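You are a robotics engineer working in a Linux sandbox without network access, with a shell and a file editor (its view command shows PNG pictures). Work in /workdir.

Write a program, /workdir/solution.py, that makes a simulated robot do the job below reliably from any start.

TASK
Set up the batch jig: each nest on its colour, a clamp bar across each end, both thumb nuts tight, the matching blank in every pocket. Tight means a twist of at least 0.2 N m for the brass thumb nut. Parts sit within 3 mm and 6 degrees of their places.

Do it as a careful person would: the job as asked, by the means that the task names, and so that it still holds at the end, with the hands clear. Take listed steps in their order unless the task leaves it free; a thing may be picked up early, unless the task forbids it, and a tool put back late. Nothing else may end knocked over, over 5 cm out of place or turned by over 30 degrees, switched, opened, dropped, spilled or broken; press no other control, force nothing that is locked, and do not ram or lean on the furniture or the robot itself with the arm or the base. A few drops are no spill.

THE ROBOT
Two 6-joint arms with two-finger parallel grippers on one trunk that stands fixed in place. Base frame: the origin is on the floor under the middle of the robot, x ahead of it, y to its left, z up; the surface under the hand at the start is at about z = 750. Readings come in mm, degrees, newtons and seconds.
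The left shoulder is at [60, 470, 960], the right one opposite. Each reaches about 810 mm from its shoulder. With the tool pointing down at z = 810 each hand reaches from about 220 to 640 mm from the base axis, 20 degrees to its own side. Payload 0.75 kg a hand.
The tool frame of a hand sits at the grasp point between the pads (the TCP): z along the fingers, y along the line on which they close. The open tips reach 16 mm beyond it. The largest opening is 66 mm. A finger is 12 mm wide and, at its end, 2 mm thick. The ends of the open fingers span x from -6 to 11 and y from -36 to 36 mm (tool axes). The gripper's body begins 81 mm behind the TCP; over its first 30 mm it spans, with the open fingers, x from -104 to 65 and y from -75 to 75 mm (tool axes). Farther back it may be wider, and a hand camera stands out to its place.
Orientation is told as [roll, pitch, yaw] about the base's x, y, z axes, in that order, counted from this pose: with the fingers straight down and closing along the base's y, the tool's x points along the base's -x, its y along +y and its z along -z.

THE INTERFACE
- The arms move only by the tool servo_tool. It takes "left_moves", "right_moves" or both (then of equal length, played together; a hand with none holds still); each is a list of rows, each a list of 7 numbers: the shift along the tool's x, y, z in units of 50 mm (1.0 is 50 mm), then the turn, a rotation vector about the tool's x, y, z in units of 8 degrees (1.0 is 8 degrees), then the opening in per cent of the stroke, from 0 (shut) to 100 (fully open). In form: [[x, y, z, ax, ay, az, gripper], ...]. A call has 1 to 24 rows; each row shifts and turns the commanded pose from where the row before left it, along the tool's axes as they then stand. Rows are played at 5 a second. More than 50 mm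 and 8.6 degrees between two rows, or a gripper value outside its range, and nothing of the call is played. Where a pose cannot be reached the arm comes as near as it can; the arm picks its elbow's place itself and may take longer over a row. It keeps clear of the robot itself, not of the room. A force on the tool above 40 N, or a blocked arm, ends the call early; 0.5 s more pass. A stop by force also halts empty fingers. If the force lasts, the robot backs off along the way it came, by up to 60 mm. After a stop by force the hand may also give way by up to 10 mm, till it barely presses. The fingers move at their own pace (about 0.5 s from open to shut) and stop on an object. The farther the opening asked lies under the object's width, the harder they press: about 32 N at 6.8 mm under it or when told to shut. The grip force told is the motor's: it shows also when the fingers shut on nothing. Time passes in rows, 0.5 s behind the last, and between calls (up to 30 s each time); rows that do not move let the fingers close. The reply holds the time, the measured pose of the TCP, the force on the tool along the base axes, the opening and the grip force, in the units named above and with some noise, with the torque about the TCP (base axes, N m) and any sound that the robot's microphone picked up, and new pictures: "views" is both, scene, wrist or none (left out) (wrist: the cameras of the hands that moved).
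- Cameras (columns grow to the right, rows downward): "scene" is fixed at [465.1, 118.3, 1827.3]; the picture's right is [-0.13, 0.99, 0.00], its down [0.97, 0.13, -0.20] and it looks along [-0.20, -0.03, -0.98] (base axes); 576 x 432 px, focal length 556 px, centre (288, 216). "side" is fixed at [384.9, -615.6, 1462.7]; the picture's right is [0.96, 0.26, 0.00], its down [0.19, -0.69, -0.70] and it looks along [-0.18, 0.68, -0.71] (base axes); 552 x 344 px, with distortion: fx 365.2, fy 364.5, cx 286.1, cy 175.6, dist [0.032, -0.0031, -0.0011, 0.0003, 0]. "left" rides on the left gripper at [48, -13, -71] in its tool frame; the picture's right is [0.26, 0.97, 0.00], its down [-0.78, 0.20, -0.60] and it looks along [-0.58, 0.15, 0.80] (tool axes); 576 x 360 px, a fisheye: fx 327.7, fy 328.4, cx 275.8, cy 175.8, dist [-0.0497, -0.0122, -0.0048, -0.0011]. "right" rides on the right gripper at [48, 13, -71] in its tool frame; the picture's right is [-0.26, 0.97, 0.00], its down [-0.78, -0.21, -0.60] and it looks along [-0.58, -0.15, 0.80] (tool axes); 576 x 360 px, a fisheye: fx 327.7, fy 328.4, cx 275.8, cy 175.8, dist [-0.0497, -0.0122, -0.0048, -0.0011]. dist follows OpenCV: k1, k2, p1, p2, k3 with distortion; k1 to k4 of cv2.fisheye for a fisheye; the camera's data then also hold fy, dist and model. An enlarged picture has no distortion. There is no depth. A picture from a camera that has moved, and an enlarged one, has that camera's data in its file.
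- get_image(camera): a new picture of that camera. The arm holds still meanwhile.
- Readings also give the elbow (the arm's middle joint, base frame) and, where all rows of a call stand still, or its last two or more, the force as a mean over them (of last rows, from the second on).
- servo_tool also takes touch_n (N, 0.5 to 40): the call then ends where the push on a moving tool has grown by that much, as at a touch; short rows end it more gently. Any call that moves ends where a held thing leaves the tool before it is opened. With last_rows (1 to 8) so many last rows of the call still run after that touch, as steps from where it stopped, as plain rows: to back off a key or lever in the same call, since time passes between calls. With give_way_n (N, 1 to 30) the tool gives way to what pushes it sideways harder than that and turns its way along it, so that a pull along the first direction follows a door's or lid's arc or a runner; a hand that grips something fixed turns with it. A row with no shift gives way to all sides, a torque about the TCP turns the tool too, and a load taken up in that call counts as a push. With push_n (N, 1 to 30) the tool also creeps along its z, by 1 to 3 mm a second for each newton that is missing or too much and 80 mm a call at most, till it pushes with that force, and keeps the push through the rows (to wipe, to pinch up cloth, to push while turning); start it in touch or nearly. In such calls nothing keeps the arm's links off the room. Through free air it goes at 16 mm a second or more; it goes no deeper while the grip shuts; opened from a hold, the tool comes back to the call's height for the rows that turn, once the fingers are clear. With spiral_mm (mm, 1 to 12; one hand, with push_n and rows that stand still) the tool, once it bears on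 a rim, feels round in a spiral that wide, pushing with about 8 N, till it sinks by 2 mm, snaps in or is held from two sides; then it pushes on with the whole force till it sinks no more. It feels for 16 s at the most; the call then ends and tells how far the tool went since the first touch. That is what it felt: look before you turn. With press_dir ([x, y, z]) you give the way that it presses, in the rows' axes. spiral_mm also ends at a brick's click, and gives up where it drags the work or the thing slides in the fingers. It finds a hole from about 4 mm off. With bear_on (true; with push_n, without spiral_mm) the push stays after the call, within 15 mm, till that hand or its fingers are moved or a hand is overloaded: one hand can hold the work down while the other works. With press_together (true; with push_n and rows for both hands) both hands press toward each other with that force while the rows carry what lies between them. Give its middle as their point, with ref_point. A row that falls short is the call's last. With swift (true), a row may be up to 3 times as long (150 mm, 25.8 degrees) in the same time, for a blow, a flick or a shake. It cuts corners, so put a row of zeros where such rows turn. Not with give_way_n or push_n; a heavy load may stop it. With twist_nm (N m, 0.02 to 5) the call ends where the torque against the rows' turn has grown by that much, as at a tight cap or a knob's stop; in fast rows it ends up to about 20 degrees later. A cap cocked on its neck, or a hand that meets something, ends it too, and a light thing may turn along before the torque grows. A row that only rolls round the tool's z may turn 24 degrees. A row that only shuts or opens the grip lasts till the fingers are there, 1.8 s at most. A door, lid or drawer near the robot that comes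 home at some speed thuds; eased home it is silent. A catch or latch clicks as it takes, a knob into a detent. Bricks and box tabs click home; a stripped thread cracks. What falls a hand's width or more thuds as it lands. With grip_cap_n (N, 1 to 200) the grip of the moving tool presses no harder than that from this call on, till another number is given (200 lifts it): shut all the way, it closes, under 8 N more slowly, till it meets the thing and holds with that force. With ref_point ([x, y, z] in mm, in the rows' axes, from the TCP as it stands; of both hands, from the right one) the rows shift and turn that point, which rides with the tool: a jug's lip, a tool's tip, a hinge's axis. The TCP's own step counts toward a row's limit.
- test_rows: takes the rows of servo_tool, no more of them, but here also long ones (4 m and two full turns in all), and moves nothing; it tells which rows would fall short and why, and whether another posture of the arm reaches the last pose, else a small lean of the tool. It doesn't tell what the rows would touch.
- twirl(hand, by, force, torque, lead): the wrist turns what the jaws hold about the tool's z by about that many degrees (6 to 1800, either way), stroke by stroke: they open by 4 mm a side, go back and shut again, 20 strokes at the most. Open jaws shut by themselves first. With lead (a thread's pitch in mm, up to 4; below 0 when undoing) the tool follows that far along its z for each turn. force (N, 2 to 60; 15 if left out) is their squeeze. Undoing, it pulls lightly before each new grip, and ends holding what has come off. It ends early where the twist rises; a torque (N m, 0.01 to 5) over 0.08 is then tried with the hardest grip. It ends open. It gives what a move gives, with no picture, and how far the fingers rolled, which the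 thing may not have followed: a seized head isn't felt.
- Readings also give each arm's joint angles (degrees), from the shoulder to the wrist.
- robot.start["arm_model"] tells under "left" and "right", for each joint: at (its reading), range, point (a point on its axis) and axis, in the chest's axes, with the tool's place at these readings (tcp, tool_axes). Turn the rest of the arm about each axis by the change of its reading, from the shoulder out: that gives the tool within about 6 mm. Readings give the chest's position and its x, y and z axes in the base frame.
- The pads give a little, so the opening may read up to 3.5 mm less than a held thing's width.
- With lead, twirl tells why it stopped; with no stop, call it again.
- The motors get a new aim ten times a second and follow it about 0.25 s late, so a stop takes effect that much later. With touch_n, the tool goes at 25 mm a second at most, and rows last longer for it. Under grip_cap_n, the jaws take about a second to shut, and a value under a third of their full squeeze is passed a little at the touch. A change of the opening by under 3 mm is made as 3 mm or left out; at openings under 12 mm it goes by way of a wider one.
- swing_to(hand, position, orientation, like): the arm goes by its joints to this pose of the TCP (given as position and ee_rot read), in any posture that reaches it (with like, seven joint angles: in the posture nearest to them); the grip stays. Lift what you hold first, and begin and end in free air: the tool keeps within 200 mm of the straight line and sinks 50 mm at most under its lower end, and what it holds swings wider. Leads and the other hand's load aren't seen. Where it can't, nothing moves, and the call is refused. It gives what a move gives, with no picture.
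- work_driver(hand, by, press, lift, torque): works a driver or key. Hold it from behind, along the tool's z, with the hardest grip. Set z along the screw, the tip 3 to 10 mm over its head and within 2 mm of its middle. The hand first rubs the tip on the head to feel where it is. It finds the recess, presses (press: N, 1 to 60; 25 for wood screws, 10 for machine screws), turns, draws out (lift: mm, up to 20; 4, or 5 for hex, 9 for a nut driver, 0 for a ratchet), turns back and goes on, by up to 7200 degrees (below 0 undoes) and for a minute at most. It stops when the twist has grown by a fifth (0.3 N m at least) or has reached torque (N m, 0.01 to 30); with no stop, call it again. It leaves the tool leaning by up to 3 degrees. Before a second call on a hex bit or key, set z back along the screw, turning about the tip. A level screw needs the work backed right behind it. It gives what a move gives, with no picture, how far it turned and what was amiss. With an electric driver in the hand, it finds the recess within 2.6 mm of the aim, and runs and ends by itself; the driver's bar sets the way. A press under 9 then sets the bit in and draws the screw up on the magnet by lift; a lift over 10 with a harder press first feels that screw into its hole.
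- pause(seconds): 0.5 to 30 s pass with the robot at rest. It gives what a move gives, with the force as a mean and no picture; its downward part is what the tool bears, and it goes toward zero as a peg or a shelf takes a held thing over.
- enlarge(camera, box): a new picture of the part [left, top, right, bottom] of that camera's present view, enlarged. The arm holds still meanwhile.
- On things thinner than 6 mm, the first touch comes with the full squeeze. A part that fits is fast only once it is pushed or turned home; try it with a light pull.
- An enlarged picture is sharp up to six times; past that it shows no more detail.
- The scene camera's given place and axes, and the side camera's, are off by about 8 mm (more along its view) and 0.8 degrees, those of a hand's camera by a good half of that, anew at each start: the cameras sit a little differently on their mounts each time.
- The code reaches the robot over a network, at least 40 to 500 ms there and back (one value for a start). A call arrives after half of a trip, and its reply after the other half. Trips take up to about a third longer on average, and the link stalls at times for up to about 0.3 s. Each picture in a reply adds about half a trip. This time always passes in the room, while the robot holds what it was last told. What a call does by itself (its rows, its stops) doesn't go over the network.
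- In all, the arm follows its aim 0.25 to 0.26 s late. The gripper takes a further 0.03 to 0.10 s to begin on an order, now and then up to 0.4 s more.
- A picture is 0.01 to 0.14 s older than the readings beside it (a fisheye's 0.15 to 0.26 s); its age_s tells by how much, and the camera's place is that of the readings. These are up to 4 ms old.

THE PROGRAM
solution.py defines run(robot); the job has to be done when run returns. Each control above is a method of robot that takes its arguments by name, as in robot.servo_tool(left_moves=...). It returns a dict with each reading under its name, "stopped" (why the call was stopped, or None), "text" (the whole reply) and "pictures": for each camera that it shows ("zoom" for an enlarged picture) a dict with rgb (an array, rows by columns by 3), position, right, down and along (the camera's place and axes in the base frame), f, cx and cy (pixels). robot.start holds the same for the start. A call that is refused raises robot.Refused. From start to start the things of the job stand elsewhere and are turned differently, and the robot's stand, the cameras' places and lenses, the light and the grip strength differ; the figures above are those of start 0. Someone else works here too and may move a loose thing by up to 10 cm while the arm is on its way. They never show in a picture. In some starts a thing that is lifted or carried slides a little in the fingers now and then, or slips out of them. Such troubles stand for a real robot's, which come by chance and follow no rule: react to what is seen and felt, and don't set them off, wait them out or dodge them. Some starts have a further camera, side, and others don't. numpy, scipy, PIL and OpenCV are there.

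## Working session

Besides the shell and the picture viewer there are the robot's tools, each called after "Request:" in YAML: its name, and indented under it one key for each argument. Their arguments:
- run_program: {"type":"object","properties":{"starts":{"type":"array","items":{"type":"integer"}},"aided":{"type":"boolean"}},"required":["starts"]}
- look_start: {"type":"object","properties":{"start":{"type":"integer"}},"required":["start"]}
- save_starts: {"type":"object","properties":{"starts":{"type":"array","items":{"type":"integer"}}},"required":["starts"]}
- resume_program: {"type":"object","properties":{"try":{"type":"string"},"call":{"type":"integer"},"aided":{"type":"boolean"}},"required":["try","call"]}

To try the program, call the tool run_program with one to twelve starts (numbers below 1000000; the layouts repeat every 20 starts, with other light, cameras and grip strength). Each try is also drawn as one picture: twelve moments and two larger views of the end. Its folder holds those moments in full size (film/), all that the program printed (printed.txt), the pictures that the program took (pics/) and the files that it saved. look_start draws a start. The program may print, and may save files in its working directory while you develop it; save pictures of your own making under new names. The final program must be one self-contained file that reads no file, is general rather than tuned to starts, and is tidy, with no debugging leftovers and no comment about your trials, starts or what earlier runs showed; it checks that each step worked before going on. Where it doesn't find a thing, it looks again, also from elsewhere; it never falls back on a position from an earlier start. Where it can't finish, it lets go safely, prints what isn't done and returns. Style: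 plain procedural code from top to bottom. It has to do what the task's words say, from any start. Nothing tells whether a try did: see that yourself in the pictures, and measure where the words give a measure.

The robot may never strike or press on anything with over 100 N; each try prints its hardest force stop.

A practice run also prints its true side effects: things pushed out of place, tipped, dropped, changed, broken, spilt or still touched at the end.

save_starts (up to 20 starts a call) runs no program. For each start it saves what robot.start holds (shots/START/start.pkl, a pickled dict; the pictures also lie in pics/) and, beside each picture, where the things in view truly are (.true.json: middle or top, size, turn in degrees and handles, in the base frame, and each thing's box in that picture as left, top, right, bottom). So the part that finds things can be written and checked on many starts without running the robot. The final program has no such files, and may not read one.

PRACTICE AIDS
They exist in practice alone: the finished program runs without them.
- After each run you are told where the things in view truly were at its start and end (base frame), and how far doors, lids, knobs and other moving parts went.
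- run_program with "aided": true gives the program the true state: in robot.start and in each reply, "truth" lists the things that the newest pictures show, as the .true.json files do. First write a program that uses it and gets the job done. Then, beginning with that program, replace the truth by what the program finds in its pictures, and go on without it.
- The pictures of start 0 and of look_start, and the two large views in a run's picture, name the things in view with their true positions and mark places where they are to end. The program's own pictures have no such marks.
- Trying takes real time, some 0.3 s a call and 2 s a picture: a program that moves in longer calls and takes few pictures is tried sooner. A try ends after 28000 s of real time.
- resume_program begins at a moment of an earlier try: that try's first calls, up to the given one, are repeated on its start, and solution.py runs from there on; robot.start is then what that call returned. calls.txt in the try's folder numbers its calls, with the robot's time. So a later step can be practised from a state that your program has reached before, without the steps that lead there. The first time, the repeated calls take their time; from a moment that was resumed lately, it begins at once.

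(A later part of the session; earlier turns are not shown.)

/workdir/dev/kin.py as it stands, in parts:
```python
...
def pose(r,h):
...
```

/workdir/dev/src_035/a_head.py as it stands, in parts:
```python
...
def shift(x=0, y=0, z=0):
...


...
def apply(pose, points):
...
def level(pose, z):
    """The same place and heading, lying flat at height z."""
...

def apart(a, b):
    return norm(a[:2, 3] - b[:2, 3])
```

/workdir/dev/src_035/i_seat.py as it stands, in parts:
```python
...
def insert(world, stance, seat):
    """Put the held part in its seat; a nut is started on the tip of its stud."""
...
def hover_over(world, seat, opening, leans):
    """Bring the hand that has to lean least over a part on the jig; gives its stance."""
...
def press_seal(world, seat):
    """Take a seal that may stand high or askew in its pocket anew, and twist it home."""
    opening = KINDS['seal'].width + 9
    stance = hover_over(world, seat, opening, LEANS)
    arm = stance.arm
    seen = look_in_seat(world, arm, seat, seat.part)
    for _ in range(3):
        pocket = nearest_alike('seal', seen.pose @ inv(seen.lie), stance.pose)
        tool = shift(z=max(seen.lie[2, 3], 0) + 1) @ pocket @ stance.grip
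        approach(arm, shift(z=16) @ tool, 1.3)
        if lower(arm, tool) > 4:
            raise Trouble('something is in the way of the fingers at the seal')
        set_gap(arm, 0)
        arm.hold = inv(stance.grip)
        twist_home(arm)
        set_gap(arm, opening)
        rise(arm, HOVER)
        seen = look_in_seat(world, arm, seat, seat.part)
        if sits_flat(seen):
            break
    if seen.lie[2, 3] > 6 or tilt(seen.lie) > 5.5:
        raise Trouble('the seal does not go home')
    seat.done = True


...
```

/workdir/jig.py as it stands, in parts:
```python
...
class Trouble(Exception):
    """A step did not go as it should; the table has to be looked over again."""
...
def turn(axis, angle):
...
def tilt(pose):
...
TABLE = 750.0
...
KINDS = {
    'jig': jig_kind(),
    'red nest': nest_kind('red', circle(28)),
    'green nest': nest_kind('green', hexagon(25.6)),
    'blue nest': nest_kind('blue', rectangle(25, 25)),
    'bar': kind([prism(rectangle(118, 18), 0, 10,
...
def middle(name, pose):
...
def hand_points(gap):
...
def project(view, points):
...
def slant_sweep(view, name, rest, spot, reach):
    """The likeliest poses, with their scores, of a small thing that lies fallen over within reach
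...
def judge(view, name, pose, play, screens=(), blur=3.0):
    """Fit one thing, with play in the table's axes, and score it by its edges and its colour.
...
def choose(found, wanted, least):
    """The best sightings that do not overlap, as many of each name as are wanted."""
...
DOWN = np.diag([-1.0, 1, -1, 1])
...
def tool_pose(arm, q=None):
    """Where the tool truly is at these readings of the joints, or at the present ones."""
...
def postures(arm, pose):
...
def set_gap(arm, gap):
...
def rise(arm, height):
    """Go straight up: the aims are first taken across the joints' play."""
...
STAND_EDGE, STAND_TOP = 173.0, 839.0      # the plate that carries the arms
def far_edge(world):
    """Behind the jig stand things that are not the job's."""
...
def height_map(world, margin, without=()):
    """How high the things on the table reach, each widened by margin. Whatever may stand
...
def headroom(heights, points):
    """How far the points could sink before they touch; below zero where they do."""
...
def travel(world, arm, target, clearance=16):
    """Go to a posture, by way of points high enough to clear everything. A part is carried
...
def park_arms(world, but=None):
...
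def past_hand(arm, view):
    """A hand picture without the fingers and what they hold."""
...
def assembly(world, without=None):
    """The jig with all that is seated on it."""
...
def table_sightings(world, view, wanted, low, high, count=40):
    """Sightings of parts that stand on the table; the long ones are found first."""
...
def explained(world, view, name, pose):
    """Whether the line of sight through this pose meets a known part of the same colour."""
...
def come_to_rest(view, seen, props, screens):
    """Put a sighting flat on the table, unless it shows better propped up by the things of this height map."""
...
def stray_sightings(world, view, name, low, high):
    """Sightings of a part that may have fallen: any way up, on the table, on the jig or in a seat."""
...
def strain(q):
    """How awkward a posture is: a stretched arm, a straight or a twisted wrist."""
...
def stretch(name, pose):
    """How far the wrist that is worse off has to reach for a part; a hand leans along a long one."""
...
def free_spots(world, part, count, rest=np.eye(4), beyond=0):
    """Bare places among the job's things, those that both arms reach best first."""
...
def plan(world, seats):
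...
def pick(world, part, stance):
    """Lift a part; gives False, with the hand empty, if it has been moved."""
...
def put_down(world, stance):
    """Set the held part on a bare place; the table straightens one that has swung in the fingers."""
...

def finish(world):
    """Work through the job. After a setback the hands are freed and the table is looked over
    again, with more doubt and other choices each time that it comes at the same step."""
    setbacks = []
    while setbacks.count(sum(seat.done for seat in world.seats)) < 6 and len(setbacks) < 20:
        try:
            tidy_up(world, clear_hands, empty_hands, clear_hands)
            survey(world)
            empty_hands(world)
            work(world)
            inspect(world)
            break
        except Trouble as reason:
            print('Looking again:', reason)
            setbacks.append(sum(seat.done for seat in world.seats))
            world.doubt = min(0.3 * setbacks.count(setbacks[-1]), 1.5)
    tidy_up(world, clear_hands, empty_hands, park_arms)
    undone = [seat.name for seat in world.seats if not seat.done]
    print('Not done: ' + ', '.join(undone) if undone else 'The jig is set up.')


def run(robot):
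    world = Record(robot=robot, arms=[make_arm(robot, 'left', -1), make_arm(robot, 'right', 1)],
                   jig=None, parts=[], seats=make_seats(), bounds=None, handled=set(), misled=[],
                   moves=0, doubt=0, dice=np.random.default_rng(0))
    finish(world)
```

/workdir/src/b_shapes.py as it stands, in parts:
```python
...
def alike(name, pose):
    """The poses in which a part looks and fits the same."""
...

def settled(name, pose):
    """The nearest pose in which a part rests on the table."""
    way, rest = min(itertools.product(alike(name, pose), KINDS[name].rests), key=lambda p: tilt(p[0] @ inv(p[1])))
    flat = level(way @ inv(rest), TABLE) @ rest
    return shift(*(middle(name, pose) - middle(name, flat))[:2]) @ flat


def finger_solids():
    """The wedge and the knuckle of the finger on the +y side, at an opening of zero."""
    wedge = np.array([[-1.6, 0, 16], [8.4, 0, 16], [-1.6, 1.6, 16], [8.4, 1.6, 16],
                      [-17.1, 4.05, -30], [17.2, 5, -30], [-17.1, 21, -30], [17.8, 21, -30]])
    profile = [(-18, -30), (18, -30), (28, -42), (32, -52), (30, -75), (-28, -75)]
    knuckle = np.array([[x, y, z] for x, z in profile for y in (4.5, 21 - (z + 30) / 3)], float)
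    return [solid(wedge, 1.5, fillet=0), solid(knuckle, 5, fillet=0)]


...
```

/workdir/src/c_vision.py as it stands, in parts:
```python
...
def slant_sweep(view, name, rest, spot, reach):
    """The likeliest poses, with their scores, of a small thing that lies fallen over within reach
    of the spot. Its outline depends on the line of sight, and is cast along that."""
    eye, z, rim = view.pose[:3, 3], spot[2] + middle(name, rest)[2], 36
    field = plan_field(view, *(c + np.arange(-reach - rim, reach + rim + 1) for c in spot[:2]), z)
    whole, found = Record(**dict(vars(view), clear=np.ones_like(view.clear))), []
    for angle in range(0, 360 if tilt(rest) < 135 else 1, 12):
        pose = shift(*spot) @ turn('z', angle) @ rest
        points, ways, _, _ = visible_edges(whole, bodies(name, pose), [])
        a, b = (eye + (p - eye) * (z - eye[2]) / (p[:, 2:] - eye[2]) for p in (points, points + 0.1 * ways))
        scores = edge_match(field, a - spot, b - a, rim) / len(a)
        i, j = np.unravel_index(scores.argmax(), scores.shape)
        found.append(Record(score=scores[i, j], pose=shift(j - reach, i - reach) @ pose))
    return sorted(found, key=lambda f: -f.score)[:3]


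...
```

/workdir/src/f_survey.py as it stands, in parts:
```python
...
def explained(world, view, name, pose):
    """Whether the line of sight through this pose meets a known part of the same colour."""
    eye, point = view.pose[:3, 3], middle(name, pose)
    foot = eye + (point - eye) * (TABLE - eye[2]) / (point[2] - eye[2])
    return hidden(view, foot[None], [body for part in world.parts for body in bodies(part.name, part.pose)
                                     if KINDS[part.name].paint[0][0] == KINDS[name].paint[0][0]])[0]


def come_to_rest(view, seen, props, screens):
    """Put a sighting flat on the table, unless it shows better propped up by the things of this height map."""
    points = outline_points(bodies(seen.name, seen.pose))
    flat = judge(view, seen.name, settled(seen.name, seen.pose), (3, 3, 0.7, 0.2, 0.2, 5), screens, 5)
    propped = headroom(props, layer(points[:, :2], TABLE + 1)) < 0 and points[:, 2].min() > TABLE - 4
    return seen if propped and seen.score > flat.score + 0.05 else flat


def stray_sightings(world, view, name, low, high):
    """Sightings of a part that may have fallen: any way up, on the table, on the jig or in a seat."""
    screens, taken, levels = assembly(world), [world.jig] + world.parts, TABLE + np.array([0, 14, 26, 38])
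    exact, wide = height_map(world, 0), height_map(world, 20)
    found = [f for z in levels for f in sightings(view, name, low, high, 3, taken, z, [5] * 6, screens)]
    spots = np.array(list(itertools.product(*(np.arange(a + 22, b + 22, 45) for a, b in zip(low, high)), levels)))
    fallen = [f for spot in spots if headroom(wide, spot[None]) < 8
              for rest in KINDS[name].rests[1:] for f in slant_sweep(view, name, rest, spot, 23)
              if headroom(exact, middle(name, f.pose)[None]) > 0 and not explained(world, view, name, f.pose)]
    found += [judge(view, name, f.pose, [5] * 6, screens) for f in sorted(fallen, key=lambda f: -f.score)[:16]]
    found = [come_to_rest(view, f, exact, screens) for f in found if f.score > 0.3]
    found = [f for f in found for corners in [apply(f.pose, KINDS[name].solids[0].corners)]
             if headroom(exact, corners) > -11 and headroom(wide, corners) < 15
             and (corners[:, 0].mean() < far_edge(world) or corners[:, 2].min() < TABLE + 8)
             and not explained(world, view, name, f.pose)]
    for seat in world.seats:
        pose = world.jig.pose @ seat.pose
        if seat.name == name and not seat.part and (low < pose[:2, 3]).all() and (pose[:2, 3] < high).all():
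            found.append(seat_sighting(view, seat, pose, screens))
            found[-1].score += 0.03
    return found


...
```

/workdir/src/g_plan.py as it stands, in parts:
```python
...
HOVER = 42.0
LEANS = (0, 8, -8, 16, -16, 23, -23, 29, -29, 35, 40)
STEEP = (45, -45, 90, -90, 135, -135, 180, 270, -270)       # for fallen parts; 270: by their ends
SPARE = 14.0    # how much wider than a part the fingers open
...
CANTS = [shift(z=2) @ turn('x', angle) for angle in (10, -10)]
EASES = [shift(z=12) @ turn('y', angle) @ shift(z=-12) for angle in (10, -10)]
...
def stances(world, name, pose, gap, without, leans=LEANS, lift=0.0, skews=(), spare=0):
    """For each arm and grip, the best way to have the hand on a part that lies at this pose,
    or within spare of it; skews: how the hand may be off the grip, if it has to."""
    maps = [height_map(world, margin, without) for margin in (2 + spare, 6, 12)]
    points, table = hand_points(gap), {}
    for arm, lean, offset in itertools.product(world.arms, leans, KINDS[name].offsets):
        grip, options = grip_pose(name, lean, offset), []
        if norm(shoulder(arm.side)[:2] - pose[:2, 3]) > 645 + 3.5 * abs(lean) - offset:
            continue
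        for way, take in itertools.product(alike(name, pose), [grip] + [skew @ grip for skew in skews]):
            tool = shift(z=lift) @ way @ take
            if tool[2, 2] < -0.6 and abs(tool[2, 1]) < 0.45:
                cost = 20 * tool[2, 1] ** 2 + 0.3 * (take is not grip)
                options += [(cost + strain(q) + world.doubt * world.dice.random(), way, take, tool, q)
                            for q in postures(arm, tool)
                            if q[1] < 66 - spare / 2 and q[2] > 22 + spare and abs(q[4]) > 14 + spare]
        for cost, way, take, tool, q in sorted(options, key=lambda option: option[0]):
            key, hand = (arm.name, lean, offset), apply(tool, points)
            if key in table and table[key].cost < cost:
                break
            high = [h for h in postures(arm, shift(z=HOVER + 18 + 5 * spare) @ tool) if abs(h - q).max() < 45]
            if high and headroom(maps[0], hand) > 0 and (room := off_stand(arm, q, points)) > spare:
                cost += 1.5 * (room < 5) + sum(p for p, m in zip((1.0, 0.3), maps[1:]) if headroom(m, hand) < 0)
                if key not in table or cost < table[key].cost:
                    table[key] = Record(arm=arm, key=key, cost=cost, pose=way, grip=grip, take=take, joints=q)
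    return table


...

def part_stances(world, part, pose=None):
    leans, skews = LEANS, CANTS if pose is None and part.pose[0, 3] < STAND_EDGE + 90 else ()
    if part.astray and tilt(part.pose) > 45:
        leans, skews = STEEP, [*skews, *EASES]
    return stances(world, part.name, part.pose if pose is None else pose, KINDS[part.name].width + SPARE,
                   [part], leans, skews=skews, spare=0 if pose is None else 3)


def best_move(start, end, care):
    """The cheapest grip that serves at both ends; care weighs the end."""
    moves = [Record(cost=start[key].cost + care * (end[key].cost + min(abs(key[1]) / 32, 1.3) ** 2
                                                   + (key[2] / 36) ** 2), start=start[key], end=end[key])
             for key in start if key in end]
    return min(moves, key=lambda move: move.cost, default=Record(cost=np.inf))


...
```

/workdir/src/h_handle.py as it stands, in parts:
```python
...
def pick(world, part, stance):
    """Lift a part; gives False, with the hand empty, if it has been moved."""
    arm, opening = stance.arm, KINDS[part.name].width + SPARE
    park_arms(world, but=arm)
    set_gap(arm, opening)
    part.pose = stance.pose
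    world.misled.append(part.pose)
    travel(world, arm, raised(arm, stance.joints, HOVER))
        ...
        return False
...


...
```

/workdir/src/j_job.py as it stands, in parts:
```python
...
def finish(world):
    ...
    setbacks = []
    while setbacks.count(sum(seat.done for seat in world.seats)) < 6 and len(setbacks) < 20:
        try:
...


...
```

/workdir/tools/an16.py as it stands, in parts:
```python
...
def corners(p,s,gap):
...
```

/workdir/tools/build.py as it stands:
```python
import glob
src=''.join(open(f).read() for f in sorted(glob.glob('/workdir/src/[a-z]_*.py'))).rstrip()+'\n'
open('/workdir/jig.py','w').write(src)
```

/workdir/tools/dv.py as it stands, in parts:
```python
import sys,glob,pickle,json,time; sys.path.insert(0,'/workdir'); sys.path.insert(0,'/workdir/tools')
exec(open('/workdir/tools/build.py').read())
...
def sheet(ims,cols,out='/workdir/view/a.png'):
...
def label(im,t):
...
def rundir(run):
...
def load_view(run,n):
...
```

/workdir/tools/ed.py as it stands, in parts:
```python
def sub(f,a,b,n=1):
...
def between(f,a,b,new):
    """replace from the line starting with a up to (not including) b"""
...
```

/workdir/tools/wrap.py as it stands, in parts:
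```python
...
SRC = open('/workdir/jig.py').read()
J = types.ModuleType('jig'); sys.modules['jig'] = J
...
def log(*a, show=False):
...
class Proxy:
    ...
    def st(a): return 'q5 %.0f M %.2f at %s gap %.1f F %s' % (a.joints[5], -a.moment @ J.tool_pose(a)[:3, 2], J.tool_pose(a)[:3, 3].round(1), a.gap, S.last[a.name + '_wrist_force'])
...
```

View /workdir/view/a.png

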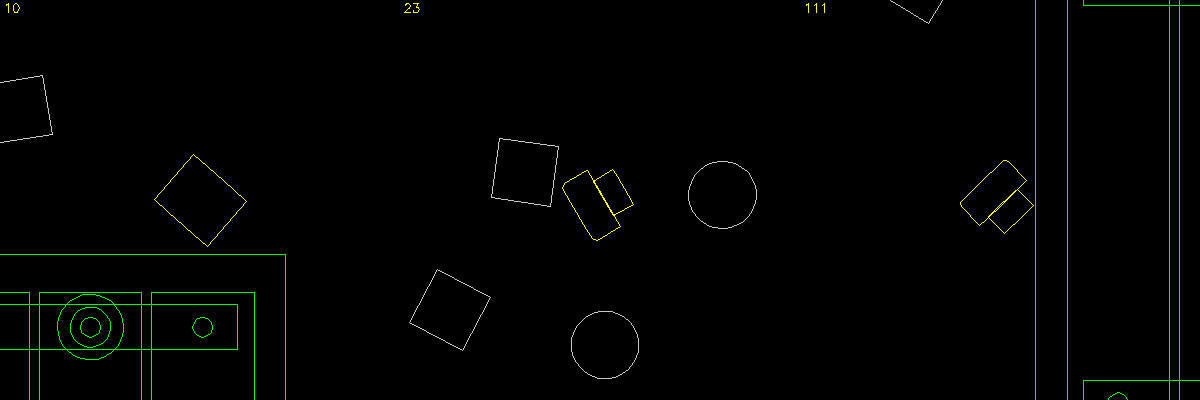

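```bash
cd /workdir; cat > /tmp/e.py <<'EOF'
import sys; sys.path.insert(0,'/workdir/tools')
from ed import *
between('g_plan.py','def part_stances(','def best_move(','''def part_stances(world, part, pose=None):
    """Stances for a part at another pose, or where it lies; if it is hemmed in, with a narrower opening."""
    leans, skews = LEANS, CANTS if pose is None and part.pose[0, 3] < STAND_EDGE + 90 else ()
    if part.astray and tilt(part.pose) > 45:
        leans, skews = STEEP, [*skews, *EASES]
    width = KINDS[part.name].width
    if pose is not None:
        return stances(world, part.name, pose, width + SPARE, [part], leans, skews=skews, spare=3)
    return (stances(world, part.name, part.pose, width + SPARE, [part], leans, skews=skews)
            or stances(world, part.name, part.pose, width + 5, [part], leans, skews=skews))


''')
sub('g_plan.py',"table[key] = Record(arm=arm, key=key, cost=cost, pose=way, grip=grip, take=take, joints=q)","table[key] = Record(arm=arm, key=key, cost=cost, pose=way, grip=grip, take=take, joints=q, gap=gap)")
sub('h_handle.py','''    arm, opening = stance.arm, KINDS[part.name].width + SPARE
    park_arms(world, but=arm)
    set_gap(arm, opening)
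''','''    arm = stance.arm
    park_arms(world, but=arm)
    set_gap(arm, stance.gap)
''')
sub('h_handle.py','''        set_gap(arm, opening)
        raise Trouble('the fingers missed''','''        set_gap(arm, stance.gap)
        raise Trouble('the fingers missed''')
sub('i_seat.py','''    opening = KINDS['seal'].width + 9
    stance = hover_over(world, seat, opening, LEANS)
''','''    stance = hover_over(world, seat, KINDS['seal'].width + 9, LEANS)
''')
sub('i_seat.py','''        set_gap(arm, opening)
        rise(arm, HOVER)
        seen''','''        set_gap(arm, stance.gap)
        rise(arm, HOVER)
        seen''')
sub('j_job.py','< 6 and len(setbacks) < 20','< 10 and len(setbacks) < 30')
EOF
python /tmp/e.py; cd tools; python an70.py 0 1 10 23 111; cat > an75.py <<'EOF'
from dv import *
import re
run=sys.argv[1]; only=[int(x) for x in sys.argv[2:]]
for l in open(rundir(run)+'/log.txt'):
    m=re.match(r"\s*(\d+).*look_closer -> \[(.*?)\]",l)
    if not m or int(m[1]) not in only: continue
    n=int(m[1]); spot=np.array([float(x) for x in m[2].split()])
    v,w,arm,truth=load_view(run,n)
    v=past_hand(arm,v); t0=time.time()
    low, high = spot[:2] - 90, np.minimum(spot[:2] + 90, [far_edge(w) + 25, np.inf])
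    names=['nut','seal'] if 'start16' in run and n>290 else ['nut']
    F=table_sightings(w,v,names,low,high,10)+[f for k in names for f in stray_sightings(w,v,k,low,high)]
    G=choose(F,names*3,0.4)
    print(n,spot[:2].round(),'%.1fs'%(time.time()-t0),' | '.join('%s %.2f (%.2f) %s t%.0f'%(f.name,f.score,max([g.score for g in F if norm(middle(f.name,f.pose)-middle(g.name,g.pose))<20 and (g.name!=f.name or abs(tilt(g.pose)-tilt(f.pose))>20)]+[0]),middle(f.name,f.pose).round(),tilt(f.pose)) for f in G))
EOF
python an75.py 035_start16 201 206 235 240 298 303 307 343 348 352 356; grep -c look_closer ../runs/032_start11/log.txt ../runs/034_start309/log.txt; grep look_closer ../runs/032_start11/log.txt ../runs/034_start309/log.txt | cut -c1-150 | awk 'NR<12 || /nut 0.[78]/'
```

```text
10 s101 hexagon t90 [492.  -4.] FAIL start=[] 2s
23 s103 nut t90 [324. -24.] FAIL start=[] 3s
111 s115 nut t90 [405. 201.] FAIL start=[] 3s
bad 3 of 3 moves 3
201 [312. 129.] 2.6s nut 0.43 (0.40) [318. 130. 762.] t180
206 [ 409. -299.] 2.1s nut 0.56 (0.45) [ 399. -300.  763.] t0
235 [312. 129.] 2.9s nut 0.44 (0.43) [317. 130. 762.] t180
240 [ 404. -301.] 2.3s nut 0.72 (0.47) [ 403. -300.  760.] t180
298 [312. 129.] 5.3s seal 0.69 (0.43) [312. 129. 762.] t0
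303 [ 410. -170.] 8.0s seal 0.67 (0.47) [361. -84. 763.] t0 | seal 0.63 (0.42) [ 367. -114.  764.] t90
307 [ 403. -300.] 4.1s nut 0.73 (0.53) [ 403. -300.  760.] t180
343 [311. 129.] 5.2s seal 0.70 (0.46) [312. 129. 762.] t0
348 [ 403. -300.] 4.2s nut 0.71 (0.53) [ 403. -300.  760.] t180
352 [ 353. -112.] 5.1s seal 0.66 (0.40) [362. -85. 762.] t0 | seal 0.43 (0.33) [ 361. -112.  774.] t12
356 [333. -24.] 4.0s seal 0.69 (0.41) [363. -85. 762.] t0 | seal 0.53 (0.33) [ 357. -105.  780.] t95
../runs/032_start11/log.txt:4
../runs/034_start309/log.txt:135
../runs/032_start11/log.txt: 177  224.4   look_closer -> [489.06  46.53 750.  ] ['blue nest 1.02 [487.  73.]', 'blue nest 0.64 [489.  28.]', 'blue nes
../runs/032_start11/log.txt: 484  644.9   look_closer -> [ 515.91 -471.8   750.  ] ['nut 0.52 [ 537. -466.]', 'nut 0.55 [ 523. -457.]', 'nut 0.56 [ 53
../runs/032_start11/log.txt: 488  649.9   look_closer -> [ 518.59 -522.53  750.  ] [] 
../runs/032_start11/log.txt: 492  655.1   look_closer -> [ 518.59 -402.53  750.  ] ['nut 0.57 [ 532. -468.]', 'nut 0.91 [ 522. -474.]'] 
../runs/034_start309/log.txt: 393  446.1   look_closer -> [472.36  46.84 750.  ] [] 
../runs/034_start309/log.txt: 398  454.4   look_closer -> [ 372.78 -230.15  750.02] ['nut 0.82 [ 363. -259.]', 'nut 0.50 [ 379. -233.]', 'nut 0.83 [ 3
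../runs/034_start309/log.txt: 403  462.5   look_closer -> [371.21  64.96 750.  ] ['nut 0.52 [338. 121.]', 'nut 0.56 [335. 112.]', 'nut 0.54 [336. 118.
../runs/034_start309/log.txt: 408  470.9   look_closer -> [496.21 -55.04 750.  ] [] 
../runs/034_start309/log.txt: 413  479.5   look_closer -> [496.21 184.96 750.  ] [] 
../runs/034_start309/log.txt: 418  487.8   look_closer -> [371.21 -55.04 750.  ] [] 
../runs/034_start309/log.txt: 423  496.3   look_closer -> [371.21 184.96 750.  ] ['nut 0.62 [339. 117.]', 'nut 0.65 [335. 127.]', 'nut 0.56 [337. 121.
../runs/034_start309/log.txt: 432  509.5   look_closer -> [ 371.21 -175.04  750.  ] ['nut 0.85 [ 363. -260.]', 'nut 0.54 [ 375. -232.]', 'nut 0.53 [ 3
../runs/034_start309/log.txt: 450  535.2   look_closer -> [ 371.21 -295.04  750.  ] ['nut 0.78 [ 363. -258.]', 'nut 0.57 [ 378. -228.]', 'nut 0.77 [ 3
../runs/034_start309/log.txt: 501  600.9   look_closer -> [ 370.26 -228.4   750.  ] ['nut 0.84 [ 363. -259.]', 'nut 0.50 [ 376. -232.]', 'nut 0.85 [ 3
../runs/034_start309/log.txt: 509  611.0   look_closer -> [ 371.2  -295.04  750.  ] ['nut 0.79 [ 363. -258.]', 'nut 0.56 [ 377. -229.]', 'nut 0.81 [ 3
```

```bash
cd /workdir/tools; cat > an76.py <<'EOF'
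from dv import *
for n,name,spot,c in [(206,'nut',(409,-299),(403.5,-299.5,760.5)),(352,'seal',(353,-112),(366,-113,763.5)),(356,'seal',(333,-24),(366,-113,763.5))]:
    view,world,arm,truth=load_view('035_start16',n); view=past_hand(arm,view); spot=np.array([*spot,750.])
    low, high = spot[:2] - 90, np.minimum(spot[:2] + 90, [far_edge(world) + 25, np.inf])
    screens, taken, levels = assembly(world), [world.jig] + world.parts, TABLE + np.array([0, 14, 26, 38])
    exact, wide = height_map(world, 0), height_map(world, 20)
    print(n,[(p.name,p.pose[:2,3].round()) for p in world.parts if norm(p.pose[:2,3]-c[:2])<60])
    spots = np.array(list(itertools.product(*(np.arange(a + 22, b + 22, 45) for a, b in zip(low, high)), levels)))
    fallen = [f for spot in spots if headroom(wide, spot[None]) < 8 for rest in KINDS[name].rests[1:] for f in slant_sweep(view, name, rest, spot, 23)]
    for k,f in enumerate(sorted(fallen,key=lambda f:-f.score)[:40]):
        if norm(middle(name,f.pose)[:2]-c[:2])<14:
            g=judge(view,name,f.pose,[5]*6,screens); h=come_to_rest(view,g,exact,screens)
            print(' ',k,'%.2f'%f.score,middle(name,f.pose).round(),'t%.0f'%tilt(f.pose),headroom(exact, middle(name, f.pose)[None]) > 0,explained(world, view, name, f.pose),'| %.2f'%g.score,middle(name,g.pose).round(),'t%.0f'%tilt(g.pose),'| %.2f'%h.score,middle(name,h.pose).round(),'t%.0f'%tilt(h.pose))
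EOF
python an76.py
```

```text
206 []
  0 0.64 [ 404. -299.  760.] t180 True False | 0.66 [ 409. -300.  748.] t174 | 0.45 [ 406. -299.  761.] t180
  1 0.60 [ 403. -299.  760.] t180 True False | 0.65 [ 409. -299.  748.] t174 | 0.45 [ 406. -299.  761.] t180
  14 0.38 [ 402. -302.  763.] t90 True False | 0.36 [ 404. -302.  756.] t102 | 0.28 [ 405. -302.  765.] t90
  17 0.37 [ 402. -296.  763.] t90 True False | 0.40 [ 401. -298.  766.] t94 | 0.38 [ 402. -300.  763.] t90
  19 0.37 [ 402. -295.  763.] t90 True False | 0.34 [ 407. -295.  752.] t81 | 0.27 [ 404. -297.  764.] t90
  22 0.35 [ 408. -300.  760.] t180 True False | 0.43 [ 409. -299.  753.] t175 | 0.45 [ 406. -299.  761.] t180
  26 0.33 [ 401. -297.  763.] t90 True False | 0.47 [ 406. -297.  750.] t89 | 0.39 [ 403. -298.  764.] t90
  27 0.33 [ 400. -298.  763.] t90 True False | 0.43 [ 400. -298.  760.] t95 | 0.41 [ 400. -298.  763.] t90
  28 0.32 [ 408. -299.  760.] t180 True False | 0.44 [ 409. -299.  753.] t175 | 0.45 [ 406. -299.  761.] t180
  29 0.32 [ 402. -297.  763.] t90 True False | 0.47 [ 406. -297.  750.] t98 | 0.38 [ 403. -297.  763.] t90
352 [('seal', array([363., -85.]))]
  2 0.46 [ 367. -113.  764.] t90 True False | 0.57 [ 367. -114.  763.] t90 | 0.58 [ 367. -114.  764.] t90
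  3 0.46 [ 367. -113.  764.] t90 True False | 0.57 [ 367. -114.  762.] t90 | 0.58 [ 367. -114.  764.] t90
  4 0.44 [ 367. -113.  764.] t90 True False | 0.57 [ 367. -114.  763.] t90 | 0.58 [ 367. -114.  764.] t90
  5 0.44 [ 367. -113.  764.] t90 True False | 0.57 [ 367. -114.  762.] t90 | 0.58 [ 367. -114.  764.] t90
  9 0.41 [ 360. -110.  778.] t90 True False | 0.43 [ 361. -112.  773.] t96 | 0.58 [ 367. -114.  764.] t90
  10 0.41 [ 360. -110.  778.] t90 True False | 0.43 [ 361. -112.  774.] t84 | 0.58 [ 367. -114.  764.] t90
  13 0.38 [ 355. -110.  790.] t90 True False | 0.30 [ 354. -108.  790.] t90 | 0.30 [ 354. -108.  790.] t90
  14 0.38 [ 355. -110.  790.] t90 True False | 0.31 [ 354. -108.  788.] t92 | 0.31 [ 354. -108.  788.] t92
  20 0.35 [ 374. -115.  764.] t90 True False | 0.36 [ 372. -115.  770.] t97 | 0.33 [ 375. -115.  764.] t90
  24 0.33 [ 355. -110.  790.] t90 True False | 0.41 [ 360. -111.  775.] t96 | 0.58 [ 367. -114.  764.] t90
356 [('seal', array([363., -85.]))]
  11 0.36 [ 367. -115.  764.] t90 True False | 0.61 [ 369. -115.  762.] t91 | 0.61 [ 368. -114.  763.] t90
```

```bash
cd /workdir; cat > /tmp/e.py <<'EOF'
import sys; sys.path.insert(0,'/workdir/tools')
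from ed import *
between('b_shapes.py','def settled(','def finger_solids(','''def settled(name, pose, eye):
    """The nearest pose in which a part rests on the table, on the same line of sight."""
    way, rest = min(itertools.product(alike(name, pose), KINDS[name].rests), key=lambda p: tilt(p[0] @ inv(p[1])))
    flat = level(way @ inv(rest), TABLE) @ rest
    return shift(*(cast(eye, middle(name, pose), middle(name, flat)[2]) - middle(name, flat))) @ flat


''')
sub('a_head.py','''def apart(a, b):
    return norm(a[:2, 3] - b[:2, 3])
''','''def apart(a, b):
    return norm(a[:2, 3] - b[:2, 3])


def cast(eye, points, z):
    """Where the lines of sight through the points are at height z."""
    return eye + (points - eye) * (z - eye[2]) / (points[..., 2:] - eye[2])
''')
sub('c_vision.py',"a, b = (eye + (p - eye) * (z - eye[2]) / (p[:, 2:] - eye[2]) for p in (points, points + 0.1 * ways))","a, b = cast(eye, points, z), cast(eye, points + 0.1 * ways, z)")
sub('f_survey.py','''    eye, point = view.pose[:3, 3], middle(name, pose)
    foot = eye + (point - eye) * (TABLE - eye[2]) / (point[2] - eye[2])
''','''    foot = cast(view.pose[:3, 3], middle(name, pose), TABLE)
''')
sub('f_survey.py','''    flat = judge(view, seen.name, settled(seen.name, seen.pose), (3, 3, 0.7, 0.2, 0.2, 5), screens, 5)
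''','''    flat = judge(view, seen.name, settled(seen.name, seen.pose, view.pose[:3, 3]), (3, 3, 0.7, 0.2, 0.2, 5), screens)
''')
sub('f_survey.py','''    found = [f for f in found for corners in [apply(f.pose, KINDS[name].solids[0].corners)]
             if headroom(exact, corners) > -11 and headroom(wide, corners) < 15
             and (corners[:, 0].mean() < far_edge(world) or corners[:, 2].min() < TABLE + 8)
''','''    core = 0.75 * KINDS[name].solids[0].corners + 0.25 * middle(name, np.eye(4))
    found = [f for f in found for points in [apply(f.pose, core)]
             if headroom(exact, points) > -8 and headroom(wide, points) < 18
             and (points[:, 0].mean() < far_edge(world) or points[:, 2].min() < TABLE + 11)
''')
EOF
python /tmp/e.py; cd tools; python an75.py 035_start16 206 240 303 307 348 352 356; python an75.py 032_start11 484 492; python an75.py 034_start309 398 403 423 432 450 501 509
```

```text
206 [ 409. -299.] 2.2s nut 0.73 (0.56) [ 403. -299.  760.] t180
240 [ 404. -301.] 2.2s nut 0.72 (0.52) [ 403. -300.  760.] t180
303 [ 410. -170.] 7.6s seal 0.81 (0.42) [ 366. -113.  763.] t90 | seal 0.67 (0.47) [361. -84. 763.] t0 | nut 0.51 (0.00) [ 402. -294.  760.] t0
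307 [ 403. -300.] 3.9s nut 0.73 (0.53) [ 403. -300.  760.] t180
348 [ 403. -300.] 3.8s nut 0.72 (0.52) [ 403. -300.  760.] t180
352 [ 353. -112.] 4.6s seal 0.66 (0.40) [362. -85. 762.] t0 | seal 0.58 (0.43) [ 367. -114.  764.] t90
356 [333. -24.] 3.8s seal 0.69 (0.41) [363. -85. 762.] t0 | seal 0.61 (0.29) [ 368. -114.  763.] t90
484 [ 516. -472.] 2.7s nut 0.52 (0.36) [ 530. -467.  763.] t90
492 [ 519. -403.] 2.9s nut 0.80 (0.39) [ 530. -468.  763.] t90
398 [ 373. -230.] 2.4s nut 0.75 (0.40) [ 374. -230.  763.] t90 | nut 0.72 (0.00) [ 363. -259.  761.] t0
403 [371.  65.] 3.4s nut 0.42 (0.00) [338. 121. 761.] t0
423 [371. 185.] 3.4s nut 0.52 (0.00) [339. 117. 760.] t0
432 [ 371. -175.] 2.7s nut 0.75 (0.00) [ 363. -260.  761.] t0 | nut 0.70 (0.45) [ 373. -230.  763.] t90 | nut 0.43 (0.00) [ 378. -166.  761.] t0
450 [ 371. -295.] 2.5s nut 0.68 (0.00) [ 363. -258.  761.] t0 | nut 0.59 (0.42) [ 374. -229.  764.] t90
501 [ 370. -228.] 2.5s nut 0.74 (0.38) [ 374. -230.  763.] t90 | nut 0.74 (0.00) [ 363. -259.  761.] t0
509 [ 371. -295.] 2.5s nut 0.69 (0.00) [ 363. -258.  761.] t0 | nut 0.61 (0.36) [ 374. -229.  763.] t90
```

```bash
cd /workdir; python tools/build.py; python -c "import ast;ast.parse(open('jig.py').read())"; diff -r dev/src_035 src | grep -c '^[<>]'; ls runs | tail -3; cd tools; cat > an77.py <<'EOF'
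from dv import *
ims=[]
for n in (403,423):
    v,w,arm,truth=load_view('034_start309',n); u=project(v,np.array([[338,119,763.]]))[0]; r=80
    a=np.pad(np.clip(v.rgb,0,255).astype(np.uint8),((r,r),(r,r),(0,0)))[int(u[1]):int(u[1])+2*r,int(u[0]):int(u[0])+2*r]
    ims.append(label(cv2.resize(a,None,fx=2,fy=2,interpolation=cv2.INTER_CUBIC),str(n)))
    print([(p.name,p.pose[:3,3].round()) for p in w.parts if norm(p.pose[:2,3]-[338,119])<50])
sheet(ims,2)
EOF
python an77.py
```

```text
170
035_start5
035_start6
035_start9
[('seal', array([337., 119., 750.]))]
[('seal', array([337., 119., 750.]))]
```

View /workdir/view/a.png

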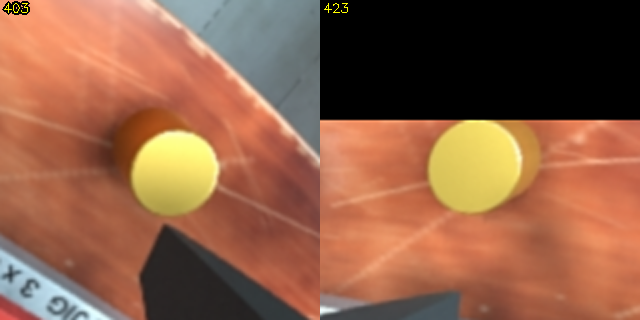

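```bash
cd /workdir; cat > dev/e21.py <<'EOF'
import sys; sys.path.insert(0,'/workdir/tools')
import wrap; from wrap import J, log, S, true_near
import numpy as np
from jig import *
state=dict(k=0,rng=None)
def place(world,part,rest):
    gap=KINDS[part.name].width+SPARE
    start=stances(world,part.name,part.pose,gap,[part],STEEP[:7],skews=EASES)
    moves=[best_move(start,stances(world,part.name,s,gap,[part],STEEP[:7],skews=EASES,spare=3),.5) for s in free_spots(world,part,40,rest)]
    m=min(moves,key=lambda m:m.cost+2*state['rng'].random())
    if m.cost==np.inf: log('CANNOT PLACE'); return False
    if not J.pick(world,part,m.start): return False
    J.put_down(world,m.end); return True
def drop(world,part):
    rng=state['rng']; start=part_stances(world,part); st=min(start.values(),key=lambda s:s.cost+abs(s.key[1])/30); arm=st.arm
    if not J.pick(world,part,st): return
    for _ in range(300):
        t=rng.random(); xy=(1-t)*part.pose[:2,3]+t*world.jig.pose[:2,3]; xy[0]=max(xy[0],world.bounds[0][0]+70)
        pose=shift(*xy,TABLE+50+25*t)@turn('z',rng.random()*360)@turn('y',rng.uniform(35,55))@DOWN
        Q=[q for q in postures(arm,pose) if strain(q)<1.5]
        if Q and headroom(height_map(world,10,[part]),apply(pose,hand_points(50)))>5: break
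    J.travel(world,arm,Q[0]); J.set_gap(arm,50); log('DROPPED',part.name,tool_pose(arm)[:3,3])
SCRIPT=[('nut',2),('seal',1),('hexagon',1),('nut',0),('seal',0),('nut',0),('hexagon',0),('nut',0),('cube',0),('seal',0)]
def work(world):
    state['rng']=state['rng'] or np.random.default_rng(int(abs(world.jig.pose[1,3])))
    if len(world.parts)<16: raise J.Trouble('MISSING PART %d'%len(world.parts))
    for n in range(12):
        astray=[p for p in world.parts if p.astray and not p.seat]
        if not astray: break
        step=J.plan(world,[s for s in world.seats if s.name==astray[0].name][:1])
        if step.part is not astray[0]: log('STUCK'); raise J.Trouble('STUCK')
        if J.pick(world,step.part,step.move.start): J.put_down(world,step.move.end)
    k=state['k']
    if state.get('verify')!=k and k:
        state['verify']=k; raise J.Trouble('VERIFY')
    log('RECOVERED',k)
    if k==len(SCRIPT): return
    state['k']+=1; name,mode=SCRIPT[k]; world.seats[6+k].done=True
    part=sorted((p for p in world.parts if p.name==name and not p.seat),key=lambda p:stretch(name,p.pose))[k%2*(name!='nut')]
    log('CASE',k,name,mode)
    if mode==0: drop(world,part)
    for m in range(1,mode+1):
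        if not place(world,part,KINDS[name].rests[m]): break
    raise J.Trouble('FORGET')
J.work=work; J.inspect=lambda w:None
src=wrap.SRC[wrap.SRC.index('def finish('):wrap.SRC.index('def run(')].replace('< 30','< 60').replace("world.doubt = min(0.3 * setbacks.count(setbacks[-1]), 1.5)","world.doubt = min(0.3 * setbacks.count(setbacks[-1]), 1.5) * (str(reason) != 'VERIFY')")
exec(src,J.__dict__)
run=wrap.run
EOF
cp dev/e21.py solution.py; cat dev/e20.py | head -3; sed -n 1,5p runs/035_start5/log.txt | cut -c1-150
```

```text
import sys; sys.path.insert(0,'/workdir/tools')
import wrap; from wrap import J, log, S, true_near
import numpy as np
   4    5.3 survey  
  41   60.4     adjust_arm -> [4.26 1.75 3.5  2.05 2.78 2.48 1.34 4.63] 
  41   60.4     adjust_arm -> [4.17 1.75 3.47 2.11 2.73 2.61 1.45 4.64] 
  41   60.4     adjust_arm -> [4.03 1.77 3.42 1.93 2.43 2.64 1.28 4.5 ] 
  41   60.4   calibrate -> left off [-0.14 -0.03  0.16  0.99  0.92 -1.49] base [7.18 7.87 1.13] mount [-1.6   4.75  5.41  0.16 -0.23  0.09] (25 calls 
```

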